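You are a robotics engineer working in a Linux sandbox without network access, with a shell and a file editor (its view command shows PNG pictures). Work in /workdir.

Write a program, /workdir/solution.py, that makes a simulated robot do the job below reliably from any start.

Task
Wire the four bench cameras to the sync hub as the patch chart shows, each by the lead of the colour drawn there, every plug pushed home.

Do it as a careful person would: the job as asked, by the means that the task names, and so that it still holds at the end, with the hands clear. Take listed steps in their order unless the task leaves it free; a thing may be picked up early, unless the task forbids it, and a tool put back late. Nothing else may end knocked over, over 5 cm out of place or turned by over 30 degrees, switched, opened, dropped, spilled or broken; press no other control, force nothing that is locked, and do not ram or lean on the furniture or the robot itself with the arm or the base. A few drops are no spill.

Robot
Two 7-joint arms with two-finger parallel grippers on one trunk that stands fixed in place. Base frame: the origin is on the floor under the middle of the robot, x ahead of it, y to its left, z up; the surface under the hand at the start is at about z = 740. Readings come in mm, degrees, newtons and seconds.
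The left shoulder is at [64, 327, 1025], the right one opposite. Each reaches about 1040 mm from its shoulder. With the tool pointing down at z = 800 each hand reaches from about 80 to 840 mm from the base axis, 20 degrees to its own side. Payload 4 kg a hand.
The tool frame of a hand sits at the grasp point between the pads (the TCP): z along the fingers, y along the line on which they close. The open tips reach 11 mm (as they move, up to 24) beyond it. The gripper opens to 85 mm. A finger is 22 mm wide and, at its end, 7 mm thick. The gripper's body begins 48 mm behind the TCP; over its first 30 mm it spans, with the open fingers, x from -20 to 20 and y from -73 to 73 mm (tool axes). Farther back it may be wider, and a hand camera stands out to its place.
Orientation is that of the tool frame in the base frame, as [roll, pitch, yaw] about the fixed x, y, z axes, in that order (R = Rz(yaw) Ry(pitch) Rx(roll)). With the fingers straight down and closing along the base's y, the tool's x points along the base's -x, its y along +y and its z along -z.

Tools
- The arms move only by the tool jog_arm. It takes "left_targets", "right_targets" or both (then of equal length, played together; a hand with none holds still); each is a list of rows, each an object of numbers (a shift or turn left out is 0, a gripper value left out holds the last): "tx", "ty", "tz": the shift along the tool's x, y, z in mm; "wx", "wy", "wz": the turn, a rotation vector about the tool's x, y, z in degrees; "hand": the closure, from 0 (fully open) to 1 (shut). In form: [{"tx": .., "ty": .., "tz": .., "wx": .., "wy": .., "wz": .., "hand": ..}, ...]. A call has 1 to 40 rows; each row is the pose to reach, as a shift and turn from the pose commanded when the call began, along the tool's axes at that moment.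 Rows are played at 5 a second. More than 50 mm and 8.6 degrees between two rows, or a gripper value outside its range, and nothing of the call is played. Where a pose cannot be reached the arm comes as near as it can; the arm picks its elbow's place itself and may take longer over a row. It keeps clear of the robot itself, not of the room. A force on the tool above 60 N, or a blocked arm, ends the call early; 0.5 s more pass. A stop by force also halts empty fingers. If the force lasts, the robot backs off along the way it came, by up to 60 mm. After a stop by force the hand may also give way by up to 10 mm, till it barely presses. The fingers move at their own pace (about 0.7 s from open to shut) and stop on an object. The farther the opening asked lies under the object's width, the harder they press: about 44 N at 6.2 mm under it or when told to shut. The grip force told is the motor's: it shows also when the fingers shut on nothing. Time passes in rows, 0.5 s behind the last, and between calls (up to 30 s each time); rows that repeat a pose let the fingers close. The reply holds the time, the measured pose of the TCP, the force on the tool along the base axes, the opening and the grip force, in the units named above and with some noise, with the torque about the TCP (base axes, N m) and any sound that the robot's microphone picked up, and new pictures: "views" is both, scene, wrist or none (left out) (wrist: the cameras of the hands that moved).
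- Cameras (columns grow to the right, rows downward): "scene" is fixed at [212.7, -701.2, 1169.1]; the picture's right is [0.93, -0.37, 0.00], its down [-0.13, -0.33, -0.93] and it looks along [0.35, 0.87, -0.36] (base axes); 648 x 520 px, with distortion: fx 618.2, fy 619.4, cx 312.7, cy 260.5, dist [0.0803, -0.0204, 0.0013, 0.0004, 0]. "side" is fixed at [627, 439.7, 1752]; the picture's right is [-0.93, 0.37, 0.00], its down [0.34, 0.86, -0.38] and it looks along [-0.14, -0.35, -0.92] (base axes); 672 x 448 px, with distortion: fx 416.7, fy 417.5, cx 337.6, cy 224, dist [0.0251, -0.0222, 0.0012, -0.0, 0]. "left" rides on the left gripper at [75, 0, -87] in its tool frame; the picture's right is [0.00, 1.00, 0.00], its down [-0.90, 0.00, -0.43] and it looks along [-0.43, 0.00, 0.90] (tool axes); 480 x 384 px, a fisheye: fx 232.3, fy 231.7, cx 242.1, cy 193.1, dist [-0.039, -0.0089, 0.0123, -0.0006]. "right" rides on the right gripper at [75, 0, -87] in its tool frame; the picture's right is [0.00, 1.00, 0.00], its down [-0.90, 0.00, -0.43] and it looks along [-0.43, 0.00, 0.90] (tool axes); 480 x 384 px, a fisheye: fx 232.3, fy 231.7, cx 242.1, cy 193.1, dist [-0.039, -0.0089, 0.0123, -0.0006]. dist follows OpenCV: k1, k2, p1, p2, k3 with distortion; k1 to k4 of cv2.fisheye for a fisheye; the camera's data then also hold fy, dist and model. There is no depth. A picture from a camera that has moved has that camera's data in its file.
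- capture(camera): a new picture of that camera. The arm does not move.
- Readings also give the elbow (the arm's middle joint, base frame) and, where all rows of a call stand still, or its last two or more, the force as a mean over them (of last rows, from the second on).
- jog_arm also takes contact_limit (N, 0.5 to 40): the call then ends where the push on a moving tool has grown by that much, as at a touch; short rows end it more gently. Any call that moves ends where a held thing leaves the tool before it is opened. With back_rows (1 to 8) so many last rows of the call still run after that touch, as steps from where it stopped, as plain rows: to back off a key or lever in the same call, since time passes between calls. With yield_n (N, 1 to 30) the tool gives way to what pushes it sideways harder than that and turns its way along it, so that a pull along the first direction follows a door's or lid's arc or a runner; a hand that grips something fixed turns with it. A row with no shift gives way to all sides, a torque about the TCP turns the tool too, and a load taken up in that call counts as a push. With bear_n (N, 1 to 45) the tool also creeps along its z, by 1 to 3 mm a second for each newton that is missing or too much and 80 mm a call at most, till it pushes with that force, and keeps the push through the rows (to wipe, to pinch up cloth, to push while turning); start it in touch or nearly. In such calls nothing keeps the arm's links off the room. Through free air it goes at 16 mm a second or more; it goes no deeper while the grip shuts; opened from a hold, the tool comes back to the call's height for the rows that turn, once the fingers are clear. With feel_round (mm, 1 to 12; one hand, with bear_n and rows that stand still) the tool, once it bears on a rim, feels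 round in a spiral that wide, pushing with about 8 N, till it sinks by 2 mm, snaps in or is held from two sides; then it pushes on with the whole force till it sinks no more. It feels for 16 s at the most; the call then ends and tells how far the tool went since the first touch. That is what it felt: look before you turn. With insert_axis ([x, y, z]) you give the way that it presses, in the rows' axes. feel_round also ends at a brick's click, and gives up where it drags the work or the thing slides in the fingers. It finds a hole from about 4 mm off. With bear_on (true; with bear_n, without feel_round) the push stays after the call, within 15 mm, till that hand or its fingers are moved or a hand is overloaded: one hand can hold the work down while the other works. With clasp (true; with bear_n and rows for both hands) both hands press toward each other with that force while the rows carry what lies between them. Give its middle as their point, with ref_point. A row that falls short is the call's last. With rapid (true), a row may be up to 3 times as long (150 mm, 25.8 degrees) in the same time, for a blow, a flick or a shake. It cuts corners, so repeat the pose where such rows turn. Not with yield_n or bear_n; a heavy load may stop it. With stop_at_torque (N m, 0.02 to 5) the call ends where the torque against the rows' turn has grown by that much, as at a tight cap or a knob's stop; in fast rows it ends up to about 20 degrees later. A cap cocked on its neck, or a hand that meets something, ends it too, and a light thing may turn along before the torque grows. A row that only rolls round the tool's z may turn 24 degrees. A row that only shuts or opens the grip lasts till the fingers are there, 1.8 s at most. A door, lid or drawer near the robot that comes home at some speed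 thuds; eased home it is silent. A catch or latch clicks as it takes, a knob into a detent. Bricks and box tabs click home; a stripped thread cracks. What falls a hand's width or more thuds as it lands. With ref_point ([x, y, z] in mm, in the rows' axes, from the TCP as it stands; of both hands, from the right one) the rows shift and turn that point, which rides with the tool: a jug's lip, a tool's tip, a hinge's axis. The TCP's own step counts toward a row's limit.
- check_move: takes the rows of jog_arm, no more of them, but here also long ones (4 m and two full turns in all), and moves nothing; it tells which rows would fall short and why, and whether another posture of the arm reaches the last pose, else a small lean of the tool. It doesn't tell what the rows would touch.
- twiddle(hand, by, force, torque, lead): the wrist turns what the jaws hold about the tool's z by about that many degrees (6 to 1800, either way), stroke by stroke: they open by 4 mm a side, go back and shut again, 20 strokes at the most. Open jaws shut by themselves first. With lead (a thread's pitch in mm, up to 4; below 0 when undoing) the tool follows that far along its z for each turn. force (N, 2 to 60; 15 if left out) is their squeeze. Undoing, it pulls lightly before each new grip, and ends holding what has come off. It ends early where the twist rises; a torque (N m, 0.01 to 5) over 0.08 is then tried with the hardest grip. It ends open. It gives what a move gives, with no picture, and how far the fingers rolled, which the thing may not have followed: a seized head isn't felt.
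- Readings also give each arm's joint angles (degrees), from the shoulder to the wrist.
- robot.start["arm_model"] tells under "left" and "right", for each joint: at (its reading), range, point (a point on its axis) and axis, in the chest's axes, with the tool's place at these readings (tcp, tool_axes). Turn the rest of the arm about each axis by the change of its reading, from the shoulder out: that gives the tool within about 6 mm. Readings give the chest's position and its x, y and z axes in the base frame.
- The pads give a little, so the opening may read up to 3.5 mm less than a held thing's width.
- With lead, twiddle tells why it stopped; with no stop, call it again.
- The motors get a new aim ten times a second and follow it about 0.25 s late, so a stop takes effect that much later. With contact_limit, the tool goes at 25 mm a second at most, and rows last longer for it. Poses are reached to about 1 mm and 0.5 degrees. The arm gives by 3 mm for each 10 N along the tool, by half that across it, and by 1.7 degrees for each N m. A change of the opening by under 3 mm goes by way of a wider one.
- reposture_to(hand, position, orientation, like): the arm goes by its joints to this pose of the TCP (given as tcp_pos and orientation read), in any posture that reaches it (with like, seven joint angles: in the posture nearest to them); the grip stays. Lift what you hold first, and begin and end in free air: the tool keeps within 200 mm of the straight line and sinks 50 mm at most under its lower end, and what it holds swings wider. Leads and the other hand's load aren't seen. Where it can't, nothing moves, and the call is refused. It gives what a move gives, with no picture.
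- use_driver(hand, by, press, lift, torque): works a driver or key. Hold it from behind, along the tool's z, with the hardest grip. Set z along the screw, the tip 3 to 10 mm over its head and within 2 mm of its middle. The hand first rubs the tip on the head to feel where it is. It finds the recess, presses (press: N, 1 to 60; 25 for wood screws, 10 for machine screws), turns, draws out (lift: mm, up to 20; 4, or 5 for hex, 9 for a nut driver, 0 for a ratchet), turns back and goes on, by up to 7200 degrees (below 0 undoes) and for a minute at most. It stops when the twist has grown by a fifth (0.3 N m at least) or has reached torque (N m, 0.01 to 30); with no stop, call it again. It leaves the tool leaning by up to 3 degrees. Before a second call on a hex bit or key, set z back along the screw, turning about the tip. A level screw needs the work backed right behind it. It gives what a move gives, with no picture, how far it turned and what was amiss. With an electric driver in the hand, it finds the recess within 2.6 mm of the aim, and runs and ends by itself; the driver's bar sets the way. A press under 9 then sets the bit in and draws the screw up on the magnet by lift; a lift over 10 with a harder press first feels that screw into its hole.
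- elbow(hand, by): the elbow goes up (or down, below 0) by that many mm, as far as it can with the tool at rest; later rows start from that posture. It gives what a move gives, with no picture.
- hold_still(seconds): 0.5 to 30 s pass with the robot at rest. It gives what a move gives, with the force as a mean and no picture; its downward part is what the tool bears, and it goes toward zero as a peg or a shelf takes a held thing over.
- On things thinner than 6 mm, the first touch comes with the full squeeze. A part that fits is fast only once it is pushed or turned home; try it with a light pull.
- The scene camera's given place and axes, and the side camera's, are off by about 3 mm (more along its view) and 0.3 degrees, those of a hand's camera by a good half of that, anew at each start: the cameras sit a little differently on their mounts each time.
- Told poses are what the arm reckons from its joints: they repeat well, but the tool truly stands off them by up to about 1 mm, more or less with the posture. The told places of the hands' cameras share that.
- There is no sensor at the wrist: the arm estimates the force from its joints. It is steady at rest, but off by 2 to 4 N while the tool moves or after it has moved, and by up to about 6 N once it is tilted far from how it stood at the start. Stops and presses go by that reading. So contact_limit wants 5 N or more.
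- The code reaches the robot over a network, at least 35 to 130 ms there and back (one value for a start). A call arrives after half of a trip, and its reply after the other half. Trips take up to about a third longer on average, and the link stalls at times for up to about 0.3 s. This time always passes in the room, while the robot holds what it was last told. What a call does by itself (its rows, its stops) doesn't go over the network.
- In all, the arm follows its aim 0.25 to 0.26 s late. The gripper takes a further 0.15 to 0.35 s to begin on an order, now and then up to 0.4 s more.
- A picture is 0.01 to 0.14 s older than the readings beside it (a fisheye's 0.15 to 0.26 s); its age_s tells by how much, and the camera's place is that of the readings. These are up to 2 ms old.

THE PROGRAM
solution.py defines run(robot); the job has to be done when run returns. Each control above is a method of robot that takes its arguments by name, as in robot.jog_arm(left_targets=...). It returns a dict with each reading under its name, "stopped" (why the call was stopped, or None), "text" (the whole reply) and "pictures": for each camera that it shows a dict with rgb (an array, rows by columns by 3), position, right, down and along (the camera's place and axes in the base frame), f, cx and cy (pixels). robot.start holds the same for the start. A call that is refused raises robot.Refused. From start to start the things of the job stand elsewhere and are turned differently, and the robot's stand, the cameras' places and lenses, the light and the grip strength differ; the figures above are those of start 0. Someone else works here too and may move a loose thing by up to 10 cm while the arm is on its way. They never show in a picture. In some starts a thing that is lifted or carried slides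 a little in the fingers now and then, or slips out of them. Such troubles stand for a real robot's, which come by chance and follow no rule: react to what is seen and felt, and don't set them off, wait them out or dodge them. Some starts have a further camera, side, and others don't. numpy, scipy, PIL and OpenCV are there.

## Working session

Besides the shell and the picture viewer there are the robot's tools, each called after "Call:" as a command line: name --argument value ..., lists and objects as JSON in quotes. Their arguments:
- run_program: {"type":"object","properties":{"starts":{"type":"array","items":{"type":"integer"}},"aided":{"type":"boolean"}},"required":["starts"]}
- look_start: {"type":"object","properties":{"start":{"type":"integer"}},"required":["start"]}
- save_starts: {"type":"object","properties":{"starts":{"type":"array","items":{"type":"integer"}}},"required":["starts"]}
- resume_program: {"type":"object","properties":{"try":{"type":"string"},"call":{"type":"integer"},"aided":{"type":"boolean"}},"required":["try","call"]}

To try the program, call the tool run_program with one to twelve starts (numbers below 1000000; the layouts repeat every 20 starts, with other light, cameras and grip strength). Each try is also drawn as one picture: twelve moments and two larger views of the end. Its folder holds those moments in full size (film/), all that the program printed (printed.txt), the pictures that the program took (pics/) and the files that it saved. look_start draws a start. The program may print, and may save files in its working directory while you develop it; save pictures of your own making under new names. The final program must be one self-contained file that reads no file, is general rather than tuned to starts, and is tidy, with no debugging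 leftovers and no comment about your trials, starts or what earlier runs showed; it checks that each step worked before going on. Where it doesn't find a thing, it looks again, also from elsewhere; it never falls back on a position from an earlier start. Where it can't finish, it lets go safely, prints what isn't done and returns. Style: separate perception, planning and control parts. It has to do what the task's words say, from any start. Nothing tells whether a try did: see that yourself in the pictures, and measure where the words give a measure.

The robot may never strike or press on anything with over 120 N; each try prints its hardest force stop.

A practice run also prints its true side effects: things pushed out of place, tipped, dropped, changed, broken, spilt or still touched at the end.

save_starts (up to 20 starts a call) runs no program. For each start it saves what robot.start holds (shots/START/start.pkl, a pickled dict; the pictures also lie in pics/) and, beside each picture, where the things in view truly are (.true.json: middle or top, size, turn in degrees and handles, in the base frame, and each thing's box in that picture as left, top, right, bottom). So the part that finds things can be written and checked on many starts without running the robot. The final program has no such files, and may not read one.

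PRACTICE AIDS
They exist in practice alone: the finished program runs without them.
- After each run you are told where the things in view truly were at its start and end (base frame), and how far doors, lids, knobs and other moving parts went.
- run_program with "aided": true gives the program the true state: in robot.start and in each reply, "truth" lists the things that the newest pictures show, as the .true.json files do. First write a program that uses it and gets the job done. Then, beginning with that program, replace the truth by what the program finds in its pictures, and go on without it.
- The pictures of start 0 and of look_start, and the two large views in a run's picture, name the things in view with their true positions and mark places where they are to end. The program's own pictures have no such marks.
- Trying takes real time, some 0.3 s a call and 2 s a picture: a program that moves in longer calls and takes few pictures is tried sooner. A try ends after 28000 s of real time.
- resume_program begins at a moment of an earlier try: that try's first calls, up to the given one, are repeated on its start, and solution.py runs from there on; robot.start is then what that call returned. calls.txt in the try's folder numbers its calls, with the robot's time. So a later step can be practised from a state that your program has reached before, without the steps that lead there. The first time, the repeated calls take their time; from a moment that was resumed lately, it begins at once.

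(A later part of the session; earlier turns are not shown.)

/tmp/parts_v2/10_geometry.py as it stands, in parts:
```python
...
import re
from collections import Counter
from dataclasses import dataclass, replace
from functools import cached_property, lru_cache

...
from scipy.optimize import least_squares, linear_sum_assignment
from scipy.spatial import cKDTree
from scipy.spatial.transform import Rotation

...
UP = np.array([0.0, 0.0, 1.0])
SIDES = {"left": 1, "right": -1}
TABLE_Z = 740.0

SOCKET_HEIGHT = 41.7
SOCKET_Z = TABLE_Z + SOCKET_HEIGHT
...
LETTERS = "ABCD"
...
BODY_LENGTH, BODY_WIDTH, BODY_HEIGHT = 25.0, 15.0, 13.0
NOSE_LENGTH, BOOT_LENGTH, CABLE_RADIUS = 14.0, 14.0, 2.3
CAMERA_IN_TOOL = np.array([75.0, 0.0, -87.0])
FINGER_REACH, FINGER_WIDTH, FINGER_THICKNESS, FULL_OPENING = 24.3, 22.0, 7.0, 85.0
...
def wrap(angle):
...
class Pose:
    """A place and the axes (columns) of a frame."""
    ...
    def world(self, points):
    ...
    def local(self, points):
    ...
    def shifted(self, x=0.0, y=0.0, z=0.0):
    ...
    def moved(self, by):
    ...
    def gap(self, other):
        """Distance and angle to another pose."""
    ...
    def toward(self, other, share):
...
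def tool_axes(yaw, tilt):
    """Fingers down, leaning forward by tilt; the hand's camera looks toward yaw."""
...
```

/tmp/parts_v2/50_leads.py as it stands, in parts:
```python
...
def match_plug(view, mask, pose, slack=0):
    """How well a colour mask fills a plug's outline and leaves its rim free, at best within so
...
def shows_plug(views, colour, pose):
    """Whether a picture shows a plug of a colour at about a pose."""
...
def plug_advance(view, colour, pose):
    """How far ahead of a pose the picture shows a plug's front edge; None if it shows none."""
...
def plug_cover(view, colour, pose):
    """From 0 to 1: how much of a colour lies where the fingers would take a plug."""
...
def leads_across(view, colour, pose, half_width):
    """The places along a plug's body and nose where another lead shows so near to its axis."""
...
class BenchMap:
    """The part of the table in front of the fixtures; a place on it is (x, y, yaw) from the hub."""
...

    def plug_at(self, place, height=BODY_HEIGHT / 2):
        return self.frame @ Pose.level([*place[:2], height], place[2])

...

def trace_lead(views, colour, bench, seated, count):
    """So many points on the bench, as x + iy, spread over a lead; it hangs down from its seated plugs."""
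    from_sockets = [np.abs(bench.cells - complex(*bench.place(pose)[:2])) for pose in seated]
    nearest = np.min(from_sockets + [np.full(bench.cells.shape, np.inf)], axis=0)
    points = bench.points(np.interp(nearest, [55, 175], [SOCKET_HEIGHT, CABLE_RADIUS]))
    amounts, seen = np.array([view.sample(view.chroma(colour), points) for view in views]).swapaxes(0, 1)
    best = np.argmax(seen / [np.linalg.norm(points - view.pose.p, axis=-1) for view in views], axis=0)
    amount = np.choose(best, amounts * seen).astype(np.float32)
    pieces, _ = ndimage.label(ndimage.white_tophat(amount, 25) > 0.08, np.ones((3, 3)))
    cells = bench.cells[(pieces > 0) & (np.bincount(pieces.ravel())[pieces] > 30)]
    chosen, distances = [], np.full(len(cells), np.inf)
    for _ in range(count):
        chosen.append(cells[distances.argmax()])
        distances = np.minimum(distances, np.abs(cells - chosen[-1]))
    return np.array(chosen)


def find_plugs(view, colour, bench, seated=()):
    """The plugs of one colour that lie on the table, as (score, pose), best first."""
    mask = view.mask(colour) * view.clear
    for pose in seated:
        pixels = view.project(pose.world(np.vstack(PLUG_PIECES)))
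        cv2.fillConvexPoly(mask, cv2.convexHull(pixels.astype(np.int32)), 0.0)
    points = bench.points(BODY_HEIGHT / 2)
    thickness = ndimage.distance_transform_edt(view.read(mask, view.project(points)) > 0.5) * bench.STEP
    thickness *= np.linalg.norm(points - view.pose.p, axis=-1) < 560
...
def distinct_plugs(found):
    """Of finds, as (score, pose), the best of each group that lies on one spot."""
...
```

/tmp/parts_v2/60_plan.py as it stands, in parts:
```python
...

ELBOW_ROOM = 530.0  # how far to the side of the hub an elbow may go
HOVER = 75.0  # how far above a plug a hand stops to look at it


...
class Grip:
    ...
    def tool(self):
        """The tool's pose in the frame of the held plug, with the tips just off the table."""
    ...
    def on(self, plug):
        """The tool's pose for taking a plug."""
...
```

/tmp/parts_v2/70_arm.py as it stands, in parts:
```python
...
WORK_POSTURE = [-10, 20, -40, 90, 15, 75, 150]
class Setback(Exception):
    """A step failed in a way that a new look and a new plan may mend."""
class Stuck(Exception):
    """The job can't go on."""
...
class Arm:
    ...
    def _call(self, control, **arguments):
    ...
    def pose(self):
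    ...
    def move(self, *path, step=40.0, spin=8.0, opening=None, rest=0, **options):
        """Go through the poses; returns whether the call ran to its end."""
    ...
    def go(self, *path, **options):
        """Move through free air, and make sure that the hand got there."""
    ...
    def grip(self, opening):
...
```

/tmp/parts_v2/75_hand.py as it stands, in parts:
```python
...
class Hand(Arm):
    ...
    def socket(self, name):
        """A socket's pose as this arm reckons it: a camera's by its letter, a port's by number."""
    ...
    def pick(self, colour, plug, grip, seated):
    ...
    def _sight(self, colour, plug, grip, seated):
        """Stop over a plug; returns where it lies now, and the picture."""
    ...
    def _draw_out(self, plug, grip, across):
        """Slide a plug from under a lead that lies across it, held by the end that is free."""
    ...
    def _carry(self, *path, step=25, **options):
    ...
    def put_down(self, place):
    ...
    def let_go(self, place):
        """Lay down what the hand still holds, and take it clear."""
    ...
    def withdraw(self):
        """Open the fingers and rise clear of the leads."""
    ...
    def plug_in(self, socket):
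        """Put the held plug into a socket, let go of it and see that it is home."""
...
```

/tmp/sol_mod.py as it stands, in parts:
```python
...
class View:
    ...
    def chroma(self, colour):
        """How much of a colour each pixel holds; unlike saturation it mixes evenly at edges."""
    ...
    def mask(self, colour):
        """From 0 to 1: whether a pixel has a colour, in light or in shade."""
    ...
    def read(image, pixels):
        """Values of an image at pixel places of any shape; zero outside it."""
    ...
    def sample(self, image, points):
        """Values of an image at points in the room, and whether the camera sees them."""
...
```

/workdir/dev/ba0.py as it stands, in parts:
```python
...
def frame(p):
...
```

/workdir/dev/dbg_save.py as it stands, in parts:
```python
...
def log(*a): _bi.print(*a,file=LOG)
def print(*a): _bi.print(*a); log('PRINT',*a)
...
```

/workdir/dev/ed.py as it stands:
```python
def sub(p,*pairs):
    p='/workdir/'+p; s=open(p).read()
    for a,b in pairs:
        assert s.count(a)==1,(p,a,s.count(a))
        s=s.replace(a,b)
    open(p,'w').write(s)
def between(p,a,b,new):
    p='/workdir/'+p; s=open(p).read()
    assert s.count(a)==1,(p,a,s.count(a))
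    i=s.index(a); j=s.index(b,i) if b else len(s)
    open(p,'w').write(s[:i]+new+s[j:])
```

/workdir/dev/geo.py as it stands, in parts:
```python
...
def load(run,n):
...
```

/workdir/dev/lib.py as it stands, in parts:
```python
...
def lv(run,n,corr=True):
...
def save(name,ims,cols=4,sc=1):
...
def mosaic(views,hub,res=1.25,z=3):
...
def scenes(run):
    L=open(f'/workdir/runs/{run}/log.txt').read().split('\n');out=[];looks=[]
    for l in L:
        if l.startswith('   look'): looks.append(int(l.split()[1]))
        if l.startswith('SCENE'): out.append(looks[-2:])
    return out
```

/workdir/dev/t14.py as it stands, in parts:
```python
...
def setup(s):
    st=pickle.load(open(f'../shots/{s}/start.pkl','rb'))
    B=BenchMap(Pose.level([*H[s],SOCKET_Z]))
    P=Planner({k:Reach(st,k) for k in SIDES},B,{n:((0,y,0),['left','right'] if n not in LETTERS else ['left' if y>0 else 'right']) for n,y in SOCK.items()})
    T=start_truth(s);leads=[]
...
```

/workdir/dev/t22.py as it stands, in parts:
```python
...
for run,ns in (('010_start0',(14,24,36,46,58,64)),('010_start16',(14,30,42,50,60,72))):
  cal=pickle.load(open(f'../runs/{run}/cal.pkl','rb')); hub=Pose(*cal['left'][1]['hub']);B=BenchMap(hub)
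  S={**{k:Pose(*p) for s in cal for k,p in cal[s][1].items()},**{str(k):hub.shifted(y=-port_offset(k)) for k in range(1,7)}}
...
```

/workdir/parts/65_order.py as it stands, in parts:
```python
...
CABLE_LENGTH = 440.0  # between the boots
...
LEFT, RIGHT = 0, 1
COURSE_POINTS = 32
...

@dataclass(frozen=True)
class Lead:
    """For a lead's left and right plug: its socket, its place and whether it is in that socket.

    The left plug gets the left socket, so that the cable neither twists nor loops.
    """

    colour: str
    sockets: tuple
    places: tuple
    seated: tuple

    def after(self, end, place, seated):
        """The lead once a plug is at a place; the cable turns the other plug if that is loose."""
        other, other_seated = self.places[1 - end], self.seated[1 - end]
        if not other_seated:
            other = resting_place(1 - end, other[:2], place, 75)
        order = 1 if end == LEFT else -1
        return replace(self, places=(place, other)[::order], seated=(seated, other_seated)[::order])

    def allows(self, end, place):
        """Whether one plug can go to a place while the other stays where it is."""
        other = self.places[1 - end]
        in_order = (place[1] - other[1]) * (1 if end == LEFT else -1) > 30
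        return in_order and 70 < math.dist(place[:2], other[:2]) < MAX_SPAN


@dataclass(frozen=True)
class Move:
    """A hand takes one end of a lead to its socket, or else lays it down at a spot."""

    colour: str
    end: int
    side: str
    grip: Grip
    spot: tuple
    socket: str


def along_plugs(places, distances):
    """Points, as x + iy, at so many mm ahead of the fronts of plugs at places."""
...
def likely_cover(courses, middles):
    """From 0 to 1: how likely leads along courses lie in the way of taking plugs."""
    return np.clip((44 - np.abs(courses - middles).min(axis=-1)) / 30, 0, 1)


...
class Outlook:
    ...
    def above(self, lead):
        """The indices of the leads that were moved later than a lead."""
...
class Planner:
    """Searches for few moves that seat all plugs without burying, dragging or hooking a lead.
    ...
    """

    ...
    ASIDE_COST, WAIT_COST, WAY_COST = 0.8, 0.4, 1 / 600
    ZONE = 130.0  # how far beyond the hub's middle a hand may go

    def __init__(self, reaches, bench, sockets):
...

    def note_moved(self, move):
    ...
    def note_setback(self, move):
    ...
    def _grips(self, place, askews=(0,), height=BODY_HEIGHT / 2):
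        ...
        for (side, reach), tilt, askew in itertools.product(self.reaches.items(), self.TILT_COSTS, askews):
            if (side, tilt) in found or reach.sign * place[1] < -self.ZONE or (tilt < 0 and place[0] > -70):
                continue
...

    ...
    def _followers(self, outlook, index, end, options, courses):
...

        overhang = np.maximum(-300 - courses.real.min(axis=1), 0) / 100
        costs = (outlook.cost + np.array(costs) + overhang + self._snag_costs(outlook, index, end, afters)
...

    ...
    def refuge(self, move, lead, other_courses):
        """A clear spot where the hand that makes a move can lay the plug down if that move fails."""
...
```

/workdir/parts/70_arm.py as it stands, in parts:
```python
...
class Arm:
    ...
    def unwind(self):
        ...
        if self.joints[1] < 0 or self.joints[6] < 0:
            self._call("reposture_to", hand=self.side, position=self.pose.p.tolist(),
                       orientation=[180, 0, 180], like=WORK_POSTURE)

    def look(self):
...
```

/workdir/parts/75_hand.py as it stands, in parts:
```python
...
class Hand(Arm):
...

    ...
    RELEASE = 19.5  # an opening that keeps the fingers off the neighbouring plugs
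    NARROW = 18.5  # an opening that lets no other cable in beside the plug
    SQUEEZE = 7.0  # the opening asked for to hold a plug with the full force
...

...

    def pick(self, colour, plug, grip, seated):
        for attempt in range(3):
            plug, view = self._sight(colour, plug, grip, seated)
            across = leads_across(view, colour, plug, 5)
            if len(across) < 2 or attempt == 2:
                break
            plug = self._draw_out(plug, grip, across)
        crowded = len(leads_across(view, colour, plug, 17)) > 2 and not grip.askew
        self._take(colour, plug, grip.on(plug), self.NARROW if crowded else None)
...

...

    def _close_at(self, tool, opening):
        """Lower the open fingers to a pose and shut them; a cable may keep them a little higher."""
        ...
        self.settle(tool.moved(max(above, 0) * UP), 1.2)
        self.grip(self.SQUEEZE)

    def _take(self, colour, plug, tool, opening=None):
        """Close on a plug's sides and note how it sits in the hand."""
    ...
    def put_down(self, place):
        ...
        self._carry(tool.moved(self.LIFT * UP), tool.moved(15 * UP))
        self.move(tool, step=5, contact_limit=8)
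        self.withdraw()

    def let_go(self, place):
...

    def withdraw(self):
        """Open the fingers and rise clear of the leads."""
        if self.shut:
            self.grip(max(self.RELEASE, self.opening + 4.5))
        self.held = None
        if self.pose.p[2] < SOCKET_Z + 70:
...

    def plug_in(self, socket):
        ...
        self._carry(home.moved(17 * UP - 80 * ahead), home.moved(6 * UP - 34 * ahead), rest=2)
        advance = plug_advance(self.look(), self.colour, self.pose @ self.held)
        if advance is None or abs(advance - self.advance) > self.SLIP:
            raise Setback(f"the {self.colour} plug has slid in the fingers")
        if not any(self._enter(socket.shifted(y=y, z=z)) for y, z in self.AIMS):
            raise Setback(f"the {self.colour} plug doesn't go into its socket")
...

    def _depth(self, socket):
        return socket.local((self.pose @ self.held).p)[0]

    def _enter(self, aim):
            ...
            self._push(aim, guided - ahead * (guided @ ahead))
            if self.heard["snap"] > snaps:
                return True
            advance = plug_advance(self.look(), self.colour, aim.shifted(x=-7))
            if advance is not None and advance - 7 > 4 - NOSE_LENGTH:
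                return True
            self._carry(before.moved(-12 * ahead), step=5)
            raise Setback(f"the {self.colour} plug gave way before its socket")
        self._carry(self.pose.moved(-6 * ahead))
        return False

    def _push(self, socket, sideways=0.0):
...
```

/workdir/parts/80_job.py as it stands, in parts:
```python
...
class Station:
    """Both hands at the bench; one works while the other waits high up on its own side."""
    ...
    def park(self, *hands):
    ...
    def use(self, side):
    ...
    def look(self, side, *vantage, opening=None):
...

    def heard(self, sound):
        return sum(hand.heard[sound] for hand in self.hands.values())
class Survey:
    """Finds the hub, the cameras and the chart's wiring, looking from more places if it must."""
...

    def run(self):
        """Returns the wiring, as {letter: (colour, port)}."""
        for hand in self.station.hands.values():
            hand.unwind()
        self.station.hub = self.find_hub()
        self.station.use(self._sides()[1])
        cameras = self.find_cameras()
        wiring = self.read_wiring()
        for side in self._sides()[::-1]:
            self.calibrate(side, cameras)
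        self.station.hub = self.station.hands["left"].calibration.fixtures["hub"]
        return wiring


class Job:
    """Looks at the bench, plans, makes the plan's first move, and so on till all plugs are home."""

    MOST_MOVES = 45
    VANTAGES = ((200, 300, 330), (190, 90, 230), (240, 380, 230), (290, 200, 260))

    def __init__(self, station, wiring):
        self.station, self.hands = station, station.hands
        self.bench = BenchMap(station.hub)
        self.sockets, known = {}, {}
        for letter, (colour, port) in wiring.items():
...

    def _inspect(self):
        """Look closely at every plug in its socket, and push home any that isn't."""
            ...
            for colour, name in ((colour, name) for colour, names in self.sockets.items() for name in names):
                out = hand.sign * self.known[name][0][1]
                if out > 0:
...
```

```bash
cd /workdir/dev && cat > ../parts/67_tug.py <<'E'


# ======================================================================================
# Planning: freeing a plug by its cable
# ======================================================================================


@dataclass
class Tug:
    """A hand takes a cable at one tool pose and draws it to another, so that its plug follows."""

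    colour: str
    side: str
    start: Pose
    goal: Pose

    OPENING = 16.0


class TugPlanner:
    """Finds where to take a cable and where to draw it so that its plug comes to lie in the open."""

    PULLS = list(itertools.product((60, 90), (0, 30, -30, 60, -60, 90, -90), (0, 45, -45, 90, -90)))
    STIFF_LENGTH = 70.0  # a plug turns with the fingers if they hold its cable this near to its front

    def __init__(self, reaches, bench):
        self.reaches, self.bench = reaches, bench
        self.tried = []

    def _holds(self, cells, along, others, anchors):
        """Straight bits of cable, as (cost, way from the plug's front, middle, direction away from it)."""
        for way in range(50, 330, 10):
            bit = np.abs(along - way) < 10
            if bit.sum() < 8:
                continue
            middle = cells[bit].mean()
            away = np.exp(1j * np.angle(((cells[bit] - middle) * (along[bit] - way)).sum()))
            on_table = middle.real > 8 - BENCH_DEPTH and all(abs(middle - anchor) > 140 for anchor in anchors)
            if on_table and np.abs(((cells[bit] - middle) / away).imag).max() < 7:
                room = np.abs(np.r_[others, cells[np.abs(along - way) > 40]] - middle).min(initial=np.inf)
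                tries = sum(abs(middle - earlier) < 15 for earlier in self.tried)
                yield way / 120 + np.clip((22 - room) / 3, 0, 5) + tries, way, middle, away

    def _pulls(self, cells, along, others, anchors):
        """Each pull, as (cost, the fingers' first and last point, their heading, their turn)."""
        def astray(point, nearest, farthest):
            return max(point.real - nearest, farthest - point.real, abs(point.imag) - 430, 0) / 25

        for cost, way, middle, away in self._holds(cells, along, others, anchors):
            for length, swing, spin in self.PULLS:
                goal = middle + length * away * np.exp(1j * np.radians(swing))
                taut = any(abs(goal - anchor) > CABLE_LENGTH + 30 - way for anchor in anchors)
                if taut or (spin and way > self.STIFF_LENGTH):
                    continue
                to_front = (cells[along.argmin()] - middle) * np.exp(1j * np.radians(spin))
                body = goal + to_front * (1 - BODY_LENGTH / 2 / abs(to_front))
                outcome = (3 * likely_cover(others, body) + astray(body, -70, -240) + astray(goal, -60, -300)
                           + max(abs(np.angle(to_front, deg=True)) - 45, 0) / 40)
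                effort = length / 200 + abs(swing) * way / 4500 + abs(spin) / 150
                yield cost + outcome + effort, middle, goal, np.angle(away, deg=True), spin

    def _tool(self, point, yaw):
        place = self.bench.frame.world([point.real, point.imag, FINGER_REACH + 0.3])
        return Pose(place, tool_axes(self.bench.frame.yaw + yaw, 0))

    def plan(self, colour, cells, along, others, anchors, obstacles):
        """The best tug, or None; along tells how far each of the lead's cells lies from the plug."""
        for _, first, last, heading, spin in sorted(self._pulls(cells, along, others, anchors), key=lambda p: p[0]):
            sides = sorted(SIDES, key=lambda side: -SIDES[side] * first.imag)
            for side, yaw in itertools.product(sides, sorted((wrap(heading), wrap(heading + 180)), key=abs)):
                tools = self._tool(first, yaw), self._tool(last, yaw + spin)
                if (max(abs(yaw), abs(yaw + spin)) <= 110
                        and min(SIDES[side] * first.imag, SIDES[side] * last.imag) > -ZONE
                        and all(obstacles.clear_of(tool, Tug.OPENING) for tool in tools)
                        and self.reaches[side].reaches(self.bench.frame, *tools, tools[0].moved(HOVER * UP))):
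                    self.tried.append(first)
                    return Tug(colour, side, *tools)
        return None
E
python3 - <<'E'
from ed import *
sub('parts/10_geometry.py',
("from scipy.spatial import cKDTree\n","from scipy.sparse.csgraph import dijkstra\nfrom scipy.spatial import cKDTree\n"),
("from collections import Counter\n","from collections import Counter\nfrom contextlib import suppress\n"),
("TABLE_Z = 740.0\n","TABLE_Z = 740.0\nBENCH_DEPTH = 300.0  # from the fronts of the fixtures to the table's near edge\n"))
between('parts/50_leads.py','def trace_lead(','def find_plugs(','''def lead_cells(views, colour, bench, seated):
    """The bench's cells, as x + iy, that a lead lies over; it hangs down from its seated plugs."""
    from_sockets = [np.abs(bench.cells - bench.cell(pose)) for pose in seated]
    nearest = np.min(from_sockets + [np.full(bench.cells.shape, np.inf)], axis=0)
    points = bench.points(np.interp(nearest, [55, 175], [SOCKET_HEIGHT, CABLE_RADIUS]))
    amounts, seen = np.array([view.sample(view.chroma(colour), points) for view in views]).swapaxes(0, 1)
    best = np.argmax(seen / [np.linalg.norm(points - view.pose.p, axis=-1) for view in views], axis=0)
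    amount = np.choose(best, amounts * seen).astype(np.float32)
    pieces, _ = ndimage.label(ndimage.white_tophat(amount, 25) > 0.08, np.ones((3, 3)))
    return bench.cells[(pieces > 0) & (np.bincount(pieces.ravel())[pieces] > 30)]


def spread_over(cells, count):
    """So many of the cells, as far apart as can be."""
    chosen, distances = [], np.full(len(cells), np.inf)
    for _ in range(count):
        chosen.append(cells[distances.argmax()])
        distances = np.minimum(distances, np.abs(cells - chosen[-1]))
    return np.array(chosen)


def along_cable(cells, start):
    """How far each of a lead's cells lies along it from a point; infinite beyond a wide gap."""
    tree = cKDTree(np.c_[cells.real, cells.imag])
    return dijkstra(tree.sparse_distance_matrix(tree, 24.0).tocsr(), indices=np.abs(cells - start).argmin())


def far_end(cells, start):
    """The cell that lies farthest along a lead from a point."""
    return cells[np.nan_to_num(along_cable(cells, start), posinf=0).argmax()]


''')
sub('parts/50_leads.py',
("""    def plug_at(self, place,""","""    def cell(self, pose):
        return complex(*self.frame.local(pose.p)[:2])

    def plug_at(self, place,"""))
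sub('parts/60_plan.py',
("ELBOW_ROOM = 530.0  # how far to the side of the hub an elbow may go\n","ELBOW_ROOM = 530.0  # how far to the side of the hub an elbow may go\nZONE = 130.0  # how far beyond the hub's middle a hand may go\n"),
("""@dataclass(frozen=True)
class Grip:""",'''class Obstacles:
    """The fronts of the fixtures and the plugs in their sockets, for a hand that comes from above."""

    def __init__(self, bench, camera_ys, seated_ys):
        columns = [(0, y, 70) for y in range(-112, 113, 8)]
        columns += [(x, y + side, top) for y in camera_ys for side in range(-32, 33, 8)
                    for x, top in ((0, 62), (25, 142))]
        columns += [(x, y + side, 49) for y in seated_ys for side in (-7, 7) for x in range(-48, 0, 8)]
        self.points = bench.frame.world([(x, y, z) for x, y, top in columns for z in range(top, 0, -10)])

    def clear_of(self, tool, opening):
        points = tool.local(self.points)
        depth = np.interp(points[:, 2], [-20, -5], [21, FINGER_WIDTH / 2 + 1])
        width = opening / 2 + np.interp(points[:, 2], [-48, -12, FINGER_REACH], [48, 28, FINGER_THICKNESS + 2])
        in_gripper = (np.abs(points[:, 0]) < depth) & (np.abs(points[:, 1]) < width)
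        return not (in_gripper | (np.linalg.norm(points - CAMERA_IN_TOOL, axis=1) < 40)).any()


@dataclass(frozen=True)
class Grip:'''))
sub('parts/65_order.py',
("    ZONE = 130.0  # how far beyond the hub's middle a hand may go\n",""),
("-self.ZONE","-ZONE"),
("np.abs(courses - middles).min(axis=-1)) / 30","np.abs(courses - middles).min(axis=-1, initial=np.inf)) / 30"),
("np.maximum(-300 - courses.real.min(axis=1), 0)","np.maximum(-BENCH_DEPTH - courses.real.min(axis=1), 0)"))
sub('parts/70_arm.py',
("""            self._call("reposture_to", hand=self.side, position=self.pose.p.tolist(),
                       orientation=[180, 0, 180], like=WORK_POSTURE)
""","""            with suppress(self.robot.Refused):
                self._call("reposture_to", hand=self.side, position=self.pose.p.tolist(),
                           orientation=[180, 0, 180], like=WORK_POSTURE)
"""))
sub('parts/75_hand.py',
("""    def pick(self, colour, plug, grip, seated):
        for attempt in range(3):
            plug, view = self._sight(colour, plug, grip, seated)
            across = leads_across(view, colour, plug, 5)
            if len(across) < 2 or attempt == 2:
                break
            plug = self._draw_out(plug, grip, across)
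""","""    def pick(self, colour, plug, grip, seated, obstacles):
        for attempt in range(3):
            plug, view = self._sight(colour, plug, grip, seated)
            if not obstacles.clear_of(grip.on(plug), grip.opening):
                raise Setback(f"there is no room for the hand at the {colour} plug")
            across = leads_across(view, colour, plug, 5)
            if len(across) < 2:
                break
            if np.ptp(across) > 20 or attempt == 2:
                raise Setback(f"the {colour} plug lies under another lead")
            plug = self._draw_out(plug, grip, across)
"""),
("""    def _close_at(self, tool, opening):""","""    def tug(self, tug):
        \"\"\"Take a cable, draw it along just above the other leads, and lay it down.\"\"\"
        self.go(tug.start.moved(HOVER * UP), opening=tug.OPENING, rest=2)
        self._close_at(tug.start, None, 0.0)
        if not 0.8 < self.opening < 3 * CABLE_RADIUS:
            raise Setback(f"the fingers shut at {self.opening} mm, not on the {tug.colour} cable")
        self.move(tug.start.toward(tug.goal, 0.2).moved(15 * UP), tug.goal.moved(15 * UP), tug.goal.moved(5 * UP),
                  step=5, spin=5, contact_limit=8)
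        self.withdraw()

    def _close_at(self, tool, opening, squeeze=SQUEEZE):"""),
("""        self.grip(self.SQUEEZE)

    def _take""","""        self.grip(squeeze)

    def _take"""),
("""        self.move(tool, step=5, contact_limit=8)
        self.withdraw()
""","""        self.move(tool, step=5, contact_limit=8)
        self.withdraw(self.WIDE)
"""),
("""    def withdraw(self):
        \"\"\"Open the fingers and rise clear of the leads.\"\"\"
        if self.shut:
            self.grip(max(self.RELEASE, self.opening + 4.5))
""","""    def withdraw(self, opening=RELEASE):
        \"\"\"Open the fingers and rise clear of the leads.\"\"\"
        if self.shut:
            self.grip(max(opening, self.opening + 4.5))
"""),
("    NARROW = 18.5 ","    WIDE = 34.0  # an opening in which a plug that its cable turns doesn't jam\n    NARROW = 18.5 "),
("""            if self.heard["snap"] > snaps:
                return True
            advance = plug_advance(self.look(), self.colour, aim.shifted(x=-7))
            if advance is not None and advance - 7 > 4 - NOSE_LENGTH:
                return True
            self._carry(before.moved(-12 * ahead), step=5)
            raise Setback(f"the {self.colour} plug gave way before its socket")
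        self._carry(self.pose.moved(-6 * ahead))
        return False
""","""            if self.heard["snap"] > snaps or (self._depth(aim) > -3 and self._sits_as_taken()):
                return True
        self._carry(before.moved(-2 * ahead), step=5)
        self._check_grip()
        return False
"""),
("""        advance = plug_advance(self.look(), self.colour, self.pose @ self.held)
        if advance is None or abs(advance - self.advance) > self.SLIP:
            raise Setback(f"the {self.colour} plug has slid in the fingers")
        if not any""","""        self._check_grip()
        if not any"""),
("""    def _depth(self, socket):""","""    def _sits_as_taken(self):
        advance = plug_advance(self.look(), self.colour, self.pose @ self.held)
        return advance is not None and abs(advance - self.advance) <= self.SLIP

    def _check_grip(self):
        if not self._sits_as_taken():
            raise Setback(f"the {self.colour} plug has slid in the fingers")

    def _depth(self, socket):"""),
)
between('parts/80_job.py','class Job:','    def _inspect(self):','''@dataclass
class Find:
    """What the pictures show of a lead: which of its sockets it is in, its loose plugs, its cells."""

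    seated: dict
    loose: list
    cells: np.ndarray

    @property
    def whole(self):
        return len(self.seated) + len(self.loose) == 2 and len(self.cells) > 0


class Job:
    """Looks at the bench, plans, makes the plan's first move, and so on till all plugs are home."""

    MOST_MOVES = 60
    VANTAGES = ((200, 300, 330), (190, 90, 230), (240, 380, 230), (290, 200, 260))

    def __init__(self, station, wiring):
        self.station, self.hands = station, station.hands
        self.bench = BenchMap(station.hub)
        self.sockets, self.known = {}, {}
        for letter, (colour, port) in wiring.items():
            for name in (letter, str(port)):
                sides = [side for side, hand in self.hands.items() if hand.socket(name)]
                self.known[name] = (self.bench.place(self.hands[sides[0]].socket(name)), sides)
            self.sockets[colour] = tuple(sorted((letter, str(port)), key=lambda name: -self._socket_y(name)))
        reaches = {side: hand.reach for side, hand in self.hands.items()}
        self.planner, self.tug_planner = Planner(reaches, self.bench, self.known), TugPlanner(reaches, self.bench)
        self.views, self.finds = [], {}
        self.home = set()
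        self.failed_picks = Counter()
        self.pops = 0  # how often a plug had been heard to come out before the last inspection

    def undone(self):
        return [f"the {colour} lead to {'camera' if name in LETTERS else 'port'} {name}"
                for colour, names in self.sockets.items() for name in names if name not in self.home]

    def _socket_y(self, name):
        return self.known[name][0][1]

    def _find(self, colour):
        sockets = {name: self.hands[self.known[name][1][0]].socket(name) for name in self.sockets[colour]}
        seated = {name: pose for name, pose in sockets.items() if shows_plug(self.views, colour, pose)}
        found = distinct_plugs([plug for view in self.views if len(seated) < 2
                                for plug in find_plugs(view, colour, self.bench, seated.values())])
        return Find(seated, [pose for _, pose in found[:2 - len(seated)]],
                    lead_cells(self.views, colour, self.bench, seated.values()))

    def _look_at_bench(self):
        """Find the leads, looking from more places while a plug doesn't show."""
        self.views, self.finds = [], {}
        self.station.park(*self.hands.values())
        for vantage in self.VANTAGES:
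            self.views += [self.station.look(side, *vantage) for side in SIDES]
            for colour in self.sockets:
                if colour not in self.finds or not self.finds[colour].whole:
                    self.finds[colour] = self._find(colour)
            if all(find.whole for find in self.finds.values()):
                break
        self.home &= {name for find in self.finds.values() for name in find.seated}

    def _lead(self, colour):
        find, names = self.finds[colour], self.sockets[colour]
        leftward = sum(pose.R[:, 1] for pose in find.loose) + self.bench.frame.R[:, 1]
        loose = sorted(find.loose, key=lambda pose: pose.p @ leftward)
        places = [self.known[name][0] if name in find.seated else self.bench.place(loose.pop()) for name in names]
        return Lead(colour, names, tuple(places), tuple(name in find.seated for name in names))

    def _cover(self, leads):
        """How each lead covers the others' loose plugs."""
        cover = np.zeros((len(leads), 2, len(leads)))
        for index, end, other in np.ndindex(cover.shape):
            if other != index and not leads[index].seated[end]:
                plug = self.bench.plug_at(leads[index].places[end])
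                view = min(self.views, key=lambda v: np.linalg.norm(v.pose.p - plug.p))
                cover[index, end, other] = plug_cover(view, leads[other].colour, plug)
        return cover

    def _obstacles(self):
        return Obstacles(self.bench, map(self._socket_y, LETTERS),
                         [self._socket_y(name) for find in self.finds.values() for name in find.seated])

    def _tug(self, colour, place=None):
        """Draw a plug at a place, or one that doesn't show, into the open; returns whether that was tried."""
        find = self.finds[colour]
        if not len(find.cells):
            return False
        ends = [self.bench.cell(pose) for pose in (*find.seated.values(), *find.loose)]
        front = complex(*place[:2]) if place else far_end(find.cells, (ends or [np.median(find.cells)])[0])
        others = np.concatenate([other.cells for other in self.finds.values() if other is not find])
        tug = self.tug_planner.plan(colour, find.cells, along_cable(find.cells, front), others,
                                    ends[:len(find.seated)], self._obstacles())
        if tug:
            hand = self.station.use(tug.side)
            try:
                hand.tug(tug)
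            except Setback as setback:
                print(f"Setback: {setback}.")
                hand.withdraw()
        return bool(tug)

    def _make(self, move, lead, other_courses):
        hand, plug = self.station.use(move.side), (move.colour, move.end)
        self.failed_picks[plug] += 1
        try:
            hand.pick(lead.colour, self.bench.plug_at(lead.places[move.end]), move.grip,
                      self.finds[lead.colour].seated.values(), self._obstacles())
            self.failed_picks[plug] = 0
            self.planner.note_moved(move)
            if move.socket:
                hand.plug_in(hand.socket(move.socket))
                self.home.add(move.socket)
            else:
                hand.put_down(move.spot)
        except Setback as setback:
            print(f"Setback: {setback}.")
            self.planner.note_setback(move)
            hand.let_go(self.planner.refuge(move, lead, other_courses))

    def _advance(self):
        """Free a plug that doesn't show or can't be taken, or else make the best move."""
        if any(self._tug(colour) for colour, find in self.finds.items() if not find.whole):
            return
        colours = [colour for colour, find in self.finds.items() if find.whole]
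        leads = [self._lead(colour) for colour in colours]
        courses = np.array([spread_over(self.finds[colour].cells, COURSE_POINTS) for colour in colours])
        moves = self.planner.plan(leads, courses, self._cover(leads)) if leads else ()
        planned = {(move.colour, move.end) for move in moves if move.socket}
        for lead, end in itertools.product(leads, (LEFT, RIGHT)):
            plug = lead.colour, end
            if not lead.seated[end] and (plug not in planned or self.failed_picks[plug] > 1):
                if self._tug(lead.colour, lead.places[end]):
                    self.failed_picks[plug] = 0
                    return
        if not moves:
            raise Stuck("no plug that is still loose is in sight and in reach")
        index = colours.index(moves[0].colour)
        self._make(moves[0], leads[index], np.delete(courses, index, axis=0))

''')
between('parts/80_job.py','''    def run(self):
        for _ in range(self.MOST_MOVES):''',None,'''    def run(self):
        for _ in range(self.MOST_MOVES):
            self._look_at_bench()
            if any(len(find.seated) < 2 for find in self.finds.values()):
                self._advance()
                continue
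            self._inspect()
            if not self.undone():
                return
        raise Stuck("too many moves have failed")


def run(robot):
    station, job = Station(robot), None
    try:
        job = Job(station, Survey(station).run())
        job.run()
    except (Stuck, robot.Refused) as reason:
        print(f"Giving up: {reason}.")
    finally:
        station.leave()
    undone = job.undone() if job else ["all four leads"]
    print("Not done: " + ", ".join(undone) + "." if undone else "All four cameras are wired as the chart shows.")
''')
sub('parts/80_job.py',
("out = hand.sign * self.known[name][0][1]","out = hand.sign * self._socket_y(name)"),
("""    def heard(self, sound):""","""    def leave(self):
        \"\"\"Lay down whatever is still held, and take both hands clear.\"\"\"
        if self.hub:
            bench = BenchMap(self.hub)
            for hand in self.hands.values():
                hand.let_go((-110, bench.cell(hand.pose).imag, 0))
            self.park(*self.hands.values())

    def heard(self, sound):"""))
E
cat > t23.py <<'E'
from t14 import *
for s in range(20):
    P,leads=setup(s); O=Obstacles(P.bench,[310,190,-190,-310],[])
    print(s,[(l.colour[0],p) for l in leads for p in l.places if not O.clear_of(Grip().on(P.bench.plug_at(p)),26)],max(p[0] for l in leads for p in l.places),end='; ')
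E
python3 t23.py
```

```text
0 [] -27; 1 [] -35; 2 [] -30; 3 [] -45; 4 [] -39; 5 [] -49; 6 [] -35; 7 [] -54; 8 [] -11; 9 [] -31; 10 [] -40; 11 [] -23; 12 [] -63; 13 [] -37; 14 [] -42; 15 [] -36; 16 [] -24; 17 [] -37; 18 [] -38; 19 [] -36; 
```

```bash
cd /workdir/dev && cat > fake.py <<'E'
from lib import *
import types,re
WIR={'A':('yellow',3),'B':('red',5),'C':('green',2),'D':('blue',4)}
def fake_job(run):
    s=int(run.split('start')[1])%20
    st=pickle.load(open(f'../shots/{s}/start.pkl','rb'))
    station=Station(types.SimpleNamespace(start=st))
    cal=pickle.load(open(f'../runs/{run}/cal.pkl','rb'))
    for k,h in station.hands.items():
        h.calibration.mount=cal[k][0]; h.calibration.fixtures={n:Pose(*p) for n,p in cal[k][1].items()}
    station.hub=station.hands['left'].calibration.fixtures['hub']
    return Job(station,WIR)
def bench_views(run):
    L=open(f'/workdir/runs/{run}/log.txt').read().split('\n');looks=[];S=[]
    for l in L:
        if l.startswith('   look'): looks.append(int(l.split()[1]))
        if l.startswith(('PLAN','TUG')): S.append(looks);looks=[]
    S.append(looks);out=[]
    for ns in S:
        V=[lv(run,n) for n in ns[-10:]]; V=[v for v in V if v.pose.p[2]>990 and v.pose.R[2,2]<-.85]
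        out.append(V)
    return out
def draw_tug(job,tug,V):
    hub=job.station.hub.p; im=mosaic(V[:2],hub,1.25)
    px=lambda p:(int((500-(p[1]-hub[1]))/1.25),int((30-(p[0]-hub[0]))/1.25))
    if tug:
        cv2.arrowedLine(im,px(tug.start.p),px(tug.goal.p),(255,0,255),1)
        for T in (tug.start,tug.goal):
            for s in (1,-1): cv2.polylines(im,[np.array([px(T.world([x,s*y,0])) for x,y in ((-11,8),(11,8),(11,15),(-11,15))])],True,(0,0,0),1)
        cv2.putText(im,f'{tug.colour} {tug.side} {tug.start.yaw:.0f} {tug.goal.yaw:.0f}',(5,320),0,.6,(200,0,200),2)
    return im
def plan_tug(job,V,colour,end=None):
    job.views=V; job.finds={c:job._find(c) for c in job.sockets}
    got=[]
    job.station.use=lambda side:types.SimpleNamespace(tug=got.append)
    if colour is None: colour=[c for c,f in job.finds.items() if not f.whole][0]
    job.tug_planner.tried=[]
    job._tug(colour,None if end is None else job._lead(colour).places[end])
    return got[0] if got else None
E
cat > t24.py <<'E'
from fake import *
ims=[]
for run,k,c,e in [('011_start4',-1,None,None),('011_start5',-1,None,None),('011_start1',5,'red',0),('011_start1',5,'blue',1),('011_start2',9,'yellow',0),('011_start2',4,'blue',1)]:
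    job=fake_job(run); V=bench_views(run)[k]; t=time.time(); tug=plan_tug(job,V,c,e); print(run,len(V),round(time.time()-t,1))
    ims.append(draw_tug(job,tug,V))
save('a',ims,2)
E
python3 t24.py; grep -E "^(PLAN|SCENE)" ../runs/011_start16/log.txt | cut -c1-130 | grep -n -E "SCENE" | sed -n 7,12p
```

```text
13:SCENE y:-27,132,-27|-64,60,-28 r:*|* g:-120,289,-15|-142,212,-17 b:*|* cover ['gR<y0.6']
15:SCENE y:-27,133,-26|* r:*|* g:-121,289,-15|-153,175,-28 b:*|* cover ['gR<r0.5']
17:SCENE y:-21,171,13|* r:*|* g:-129,283,46|-190,-61,-48 b:*|* cover ['yL<r1.0']
19:SCENE y:-21,171,13|* r:*|* g:*|-187,-71,-57 b:*|* cover ['yL<r1.0']
21:SCENE y:-21,171,13|* r:*|* g:*|* b:*|* cover ['yL<r1.0']
23:SCENE y:-21,170,12|* r:*|* g:*|* b:*|* cover ['yL<r1.0']Traceback (most recent call last):
  File "/workdir/dev/t24.py", line 4, in <module>
    job=fake_job(run); V=bench_views(run)[k]; t=time.time(); tug=plan_tug(job,V,c,e); print(run,len(V),round(time.time()-t,1))
                                                                 ~~~~~~~~^^^^^^^^^^^
  File "/workdir/dev/fake.py", line 33, in plan_tug
    job.views=V; job.finds={c:job._find(c) for c in job.sockets}
                              ~~~~~~~~~^^^
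  File "/tmp/sol_mod.py", line 1729, in _find
    seated = {name: pose for name, pose in sockets.items() if shows_plug(self.views, colour, pose)}
                                                              ~~~~~~~~~~^^^^^^^^^^^^^^^^^^^^^^^^^^
  File "/tmp/sol_mod.py", line 617, in shows_plug
    return bool(max(match_plug(view, view.mask(colour) * view.clear, pose.shifted(x=x), 1)[0]
                ~~~^^^^^^^^^^^^^^^^^^^^^^^^^^^^^^^^^^^^^^^^^^^^^^^^^^^^^^^^^^^^^^^^^^^^^^^^^^
                    for view in views for x in (0, -6) if np.linalg.norm(view.pose.p - pose.p) < 560) > 0.4)
                    ^^^^^^^^^^^^^^^^^^^^^^^^^^^^^^^^^^^^^^^^^^^^^^^^^^^^^^^^^^^^^^^^^^^^^^^^^^^^^^^^^
ValueError: max() iterable argument is empty
```

View /workdir/view/a.png

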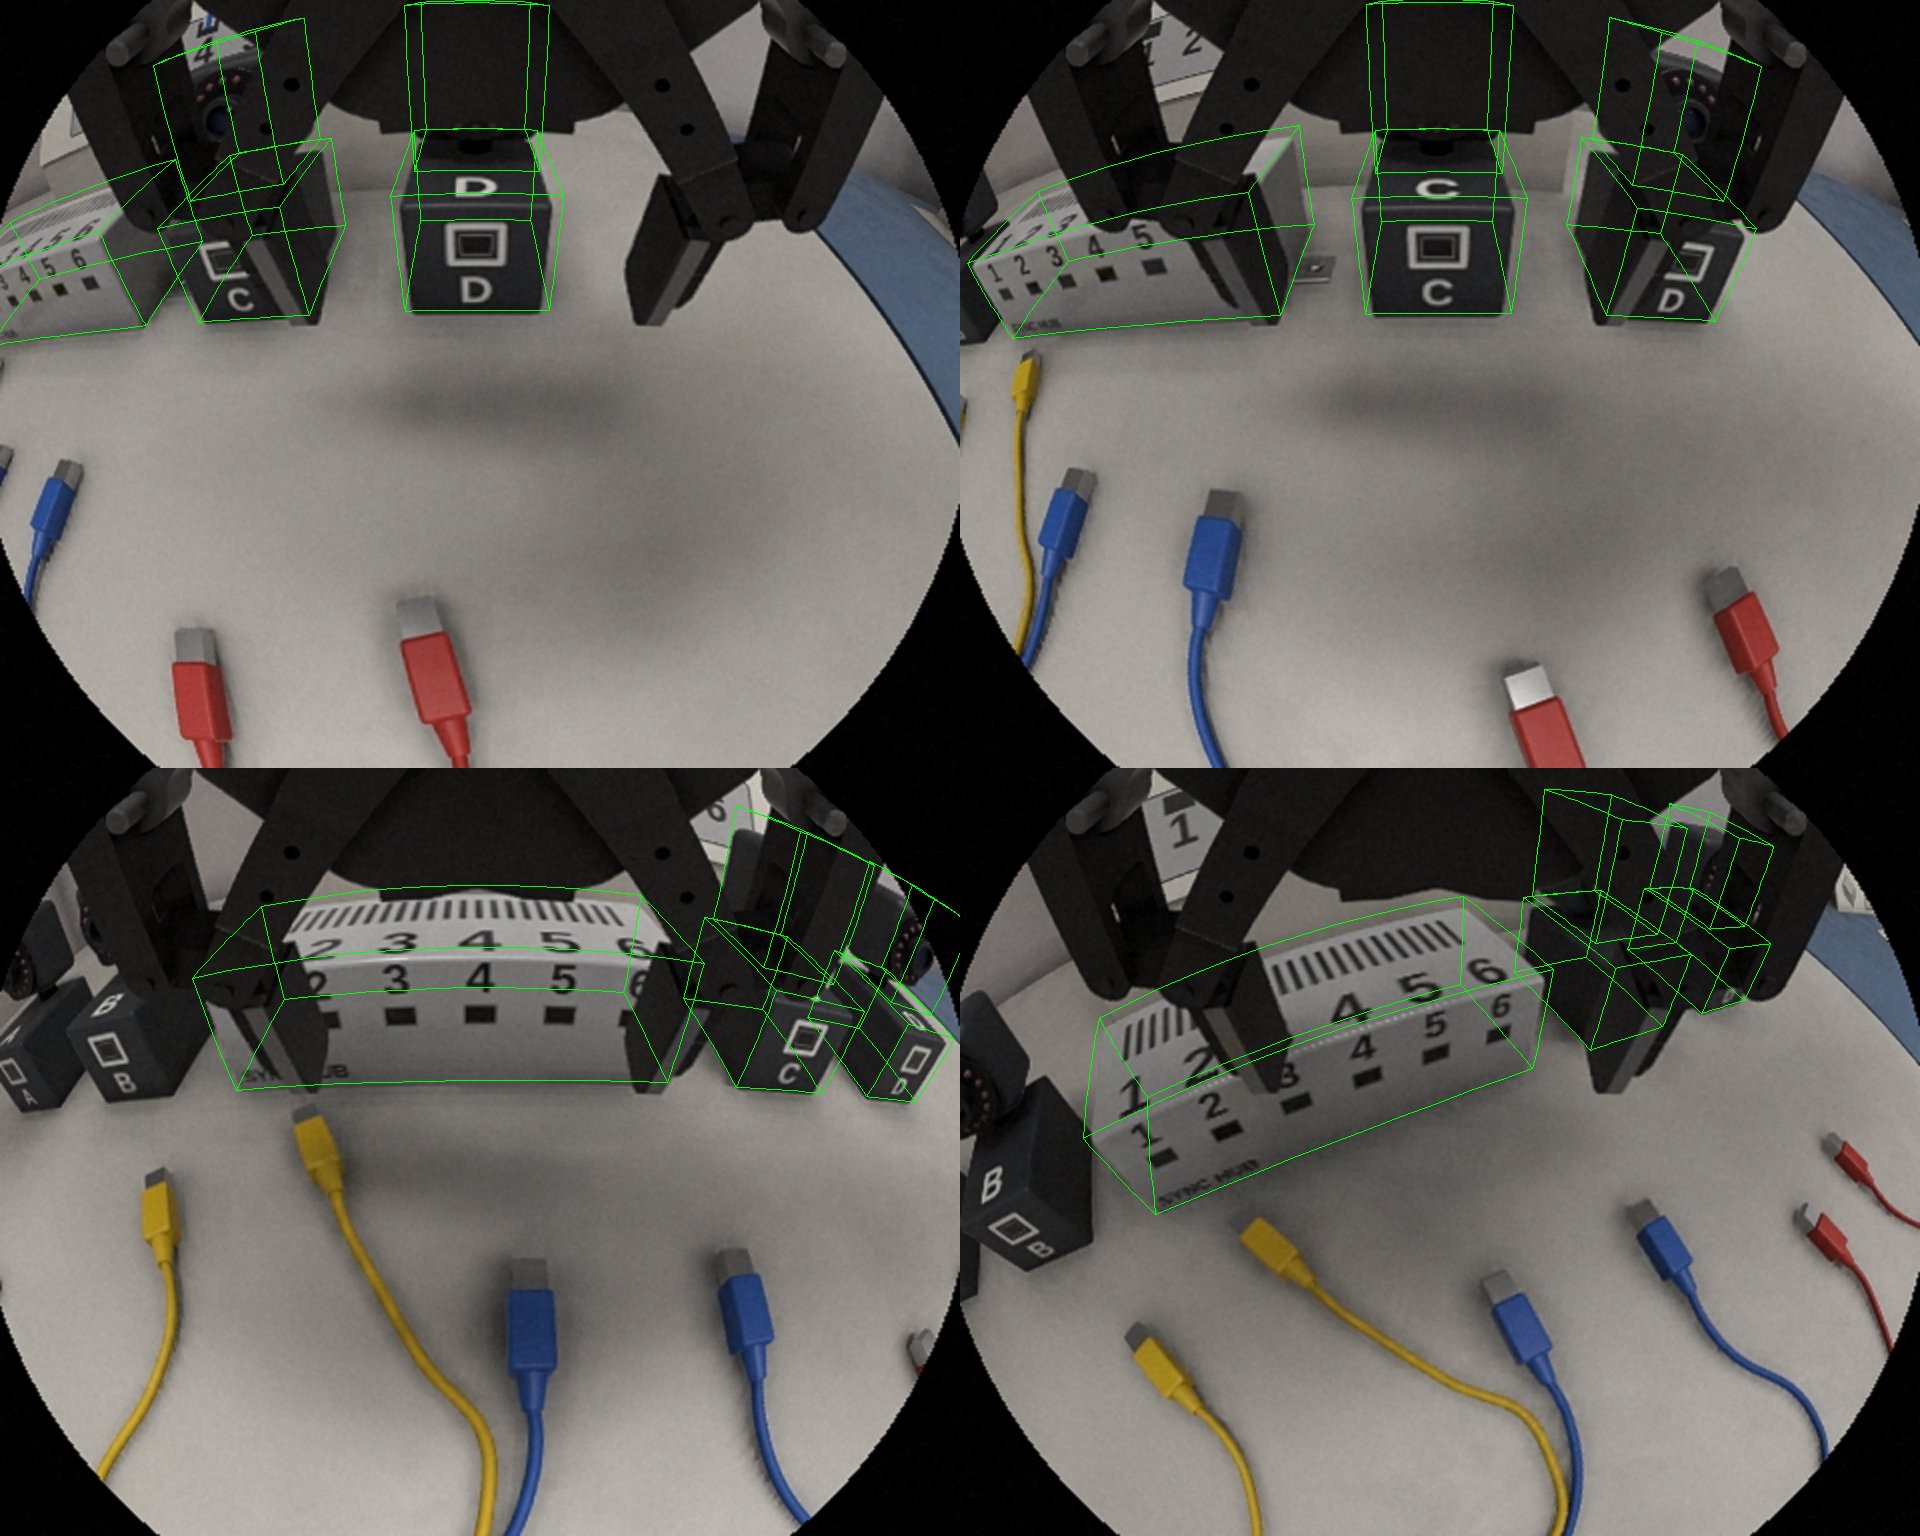

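```bash
cd /workdir/dev && python3 - <<'E'
from ed import *
sub('parts/50_leads.py',("""    return bool(max(match_plug(view, view.mask(colour) * view.clear, pose.shifted(x=x), 1)[0]
                    for view in views for x in (0, -6) if np.linalg.norm(view.pose.p - pose.p) < 560) > 0.4)""",
"""    return any(match_plug(view, view.mask(colour) * view.clear, pose.shifted(x=x), 1)[0] > 0.4
               for view in views for x in (0, -6) if np.linalg.norm(view.pose.p - pose.p) < 560)"""))
E
sed -i "s/'011_start4',-1/'011_start4',-2/; s/'011_start5',-1/'011_start5',-2/; s/('011_start2',9,'yellow',0)/('011_start16',10,'yellow',0)/" t24.py; python3 t24.py
```

```text
011_start4 8 1.3
011_start5 8 1.1
011_start1 2 0.8
011_start1 2 0.7
011_start16 2 0.4
011_start2 2 0.8
```

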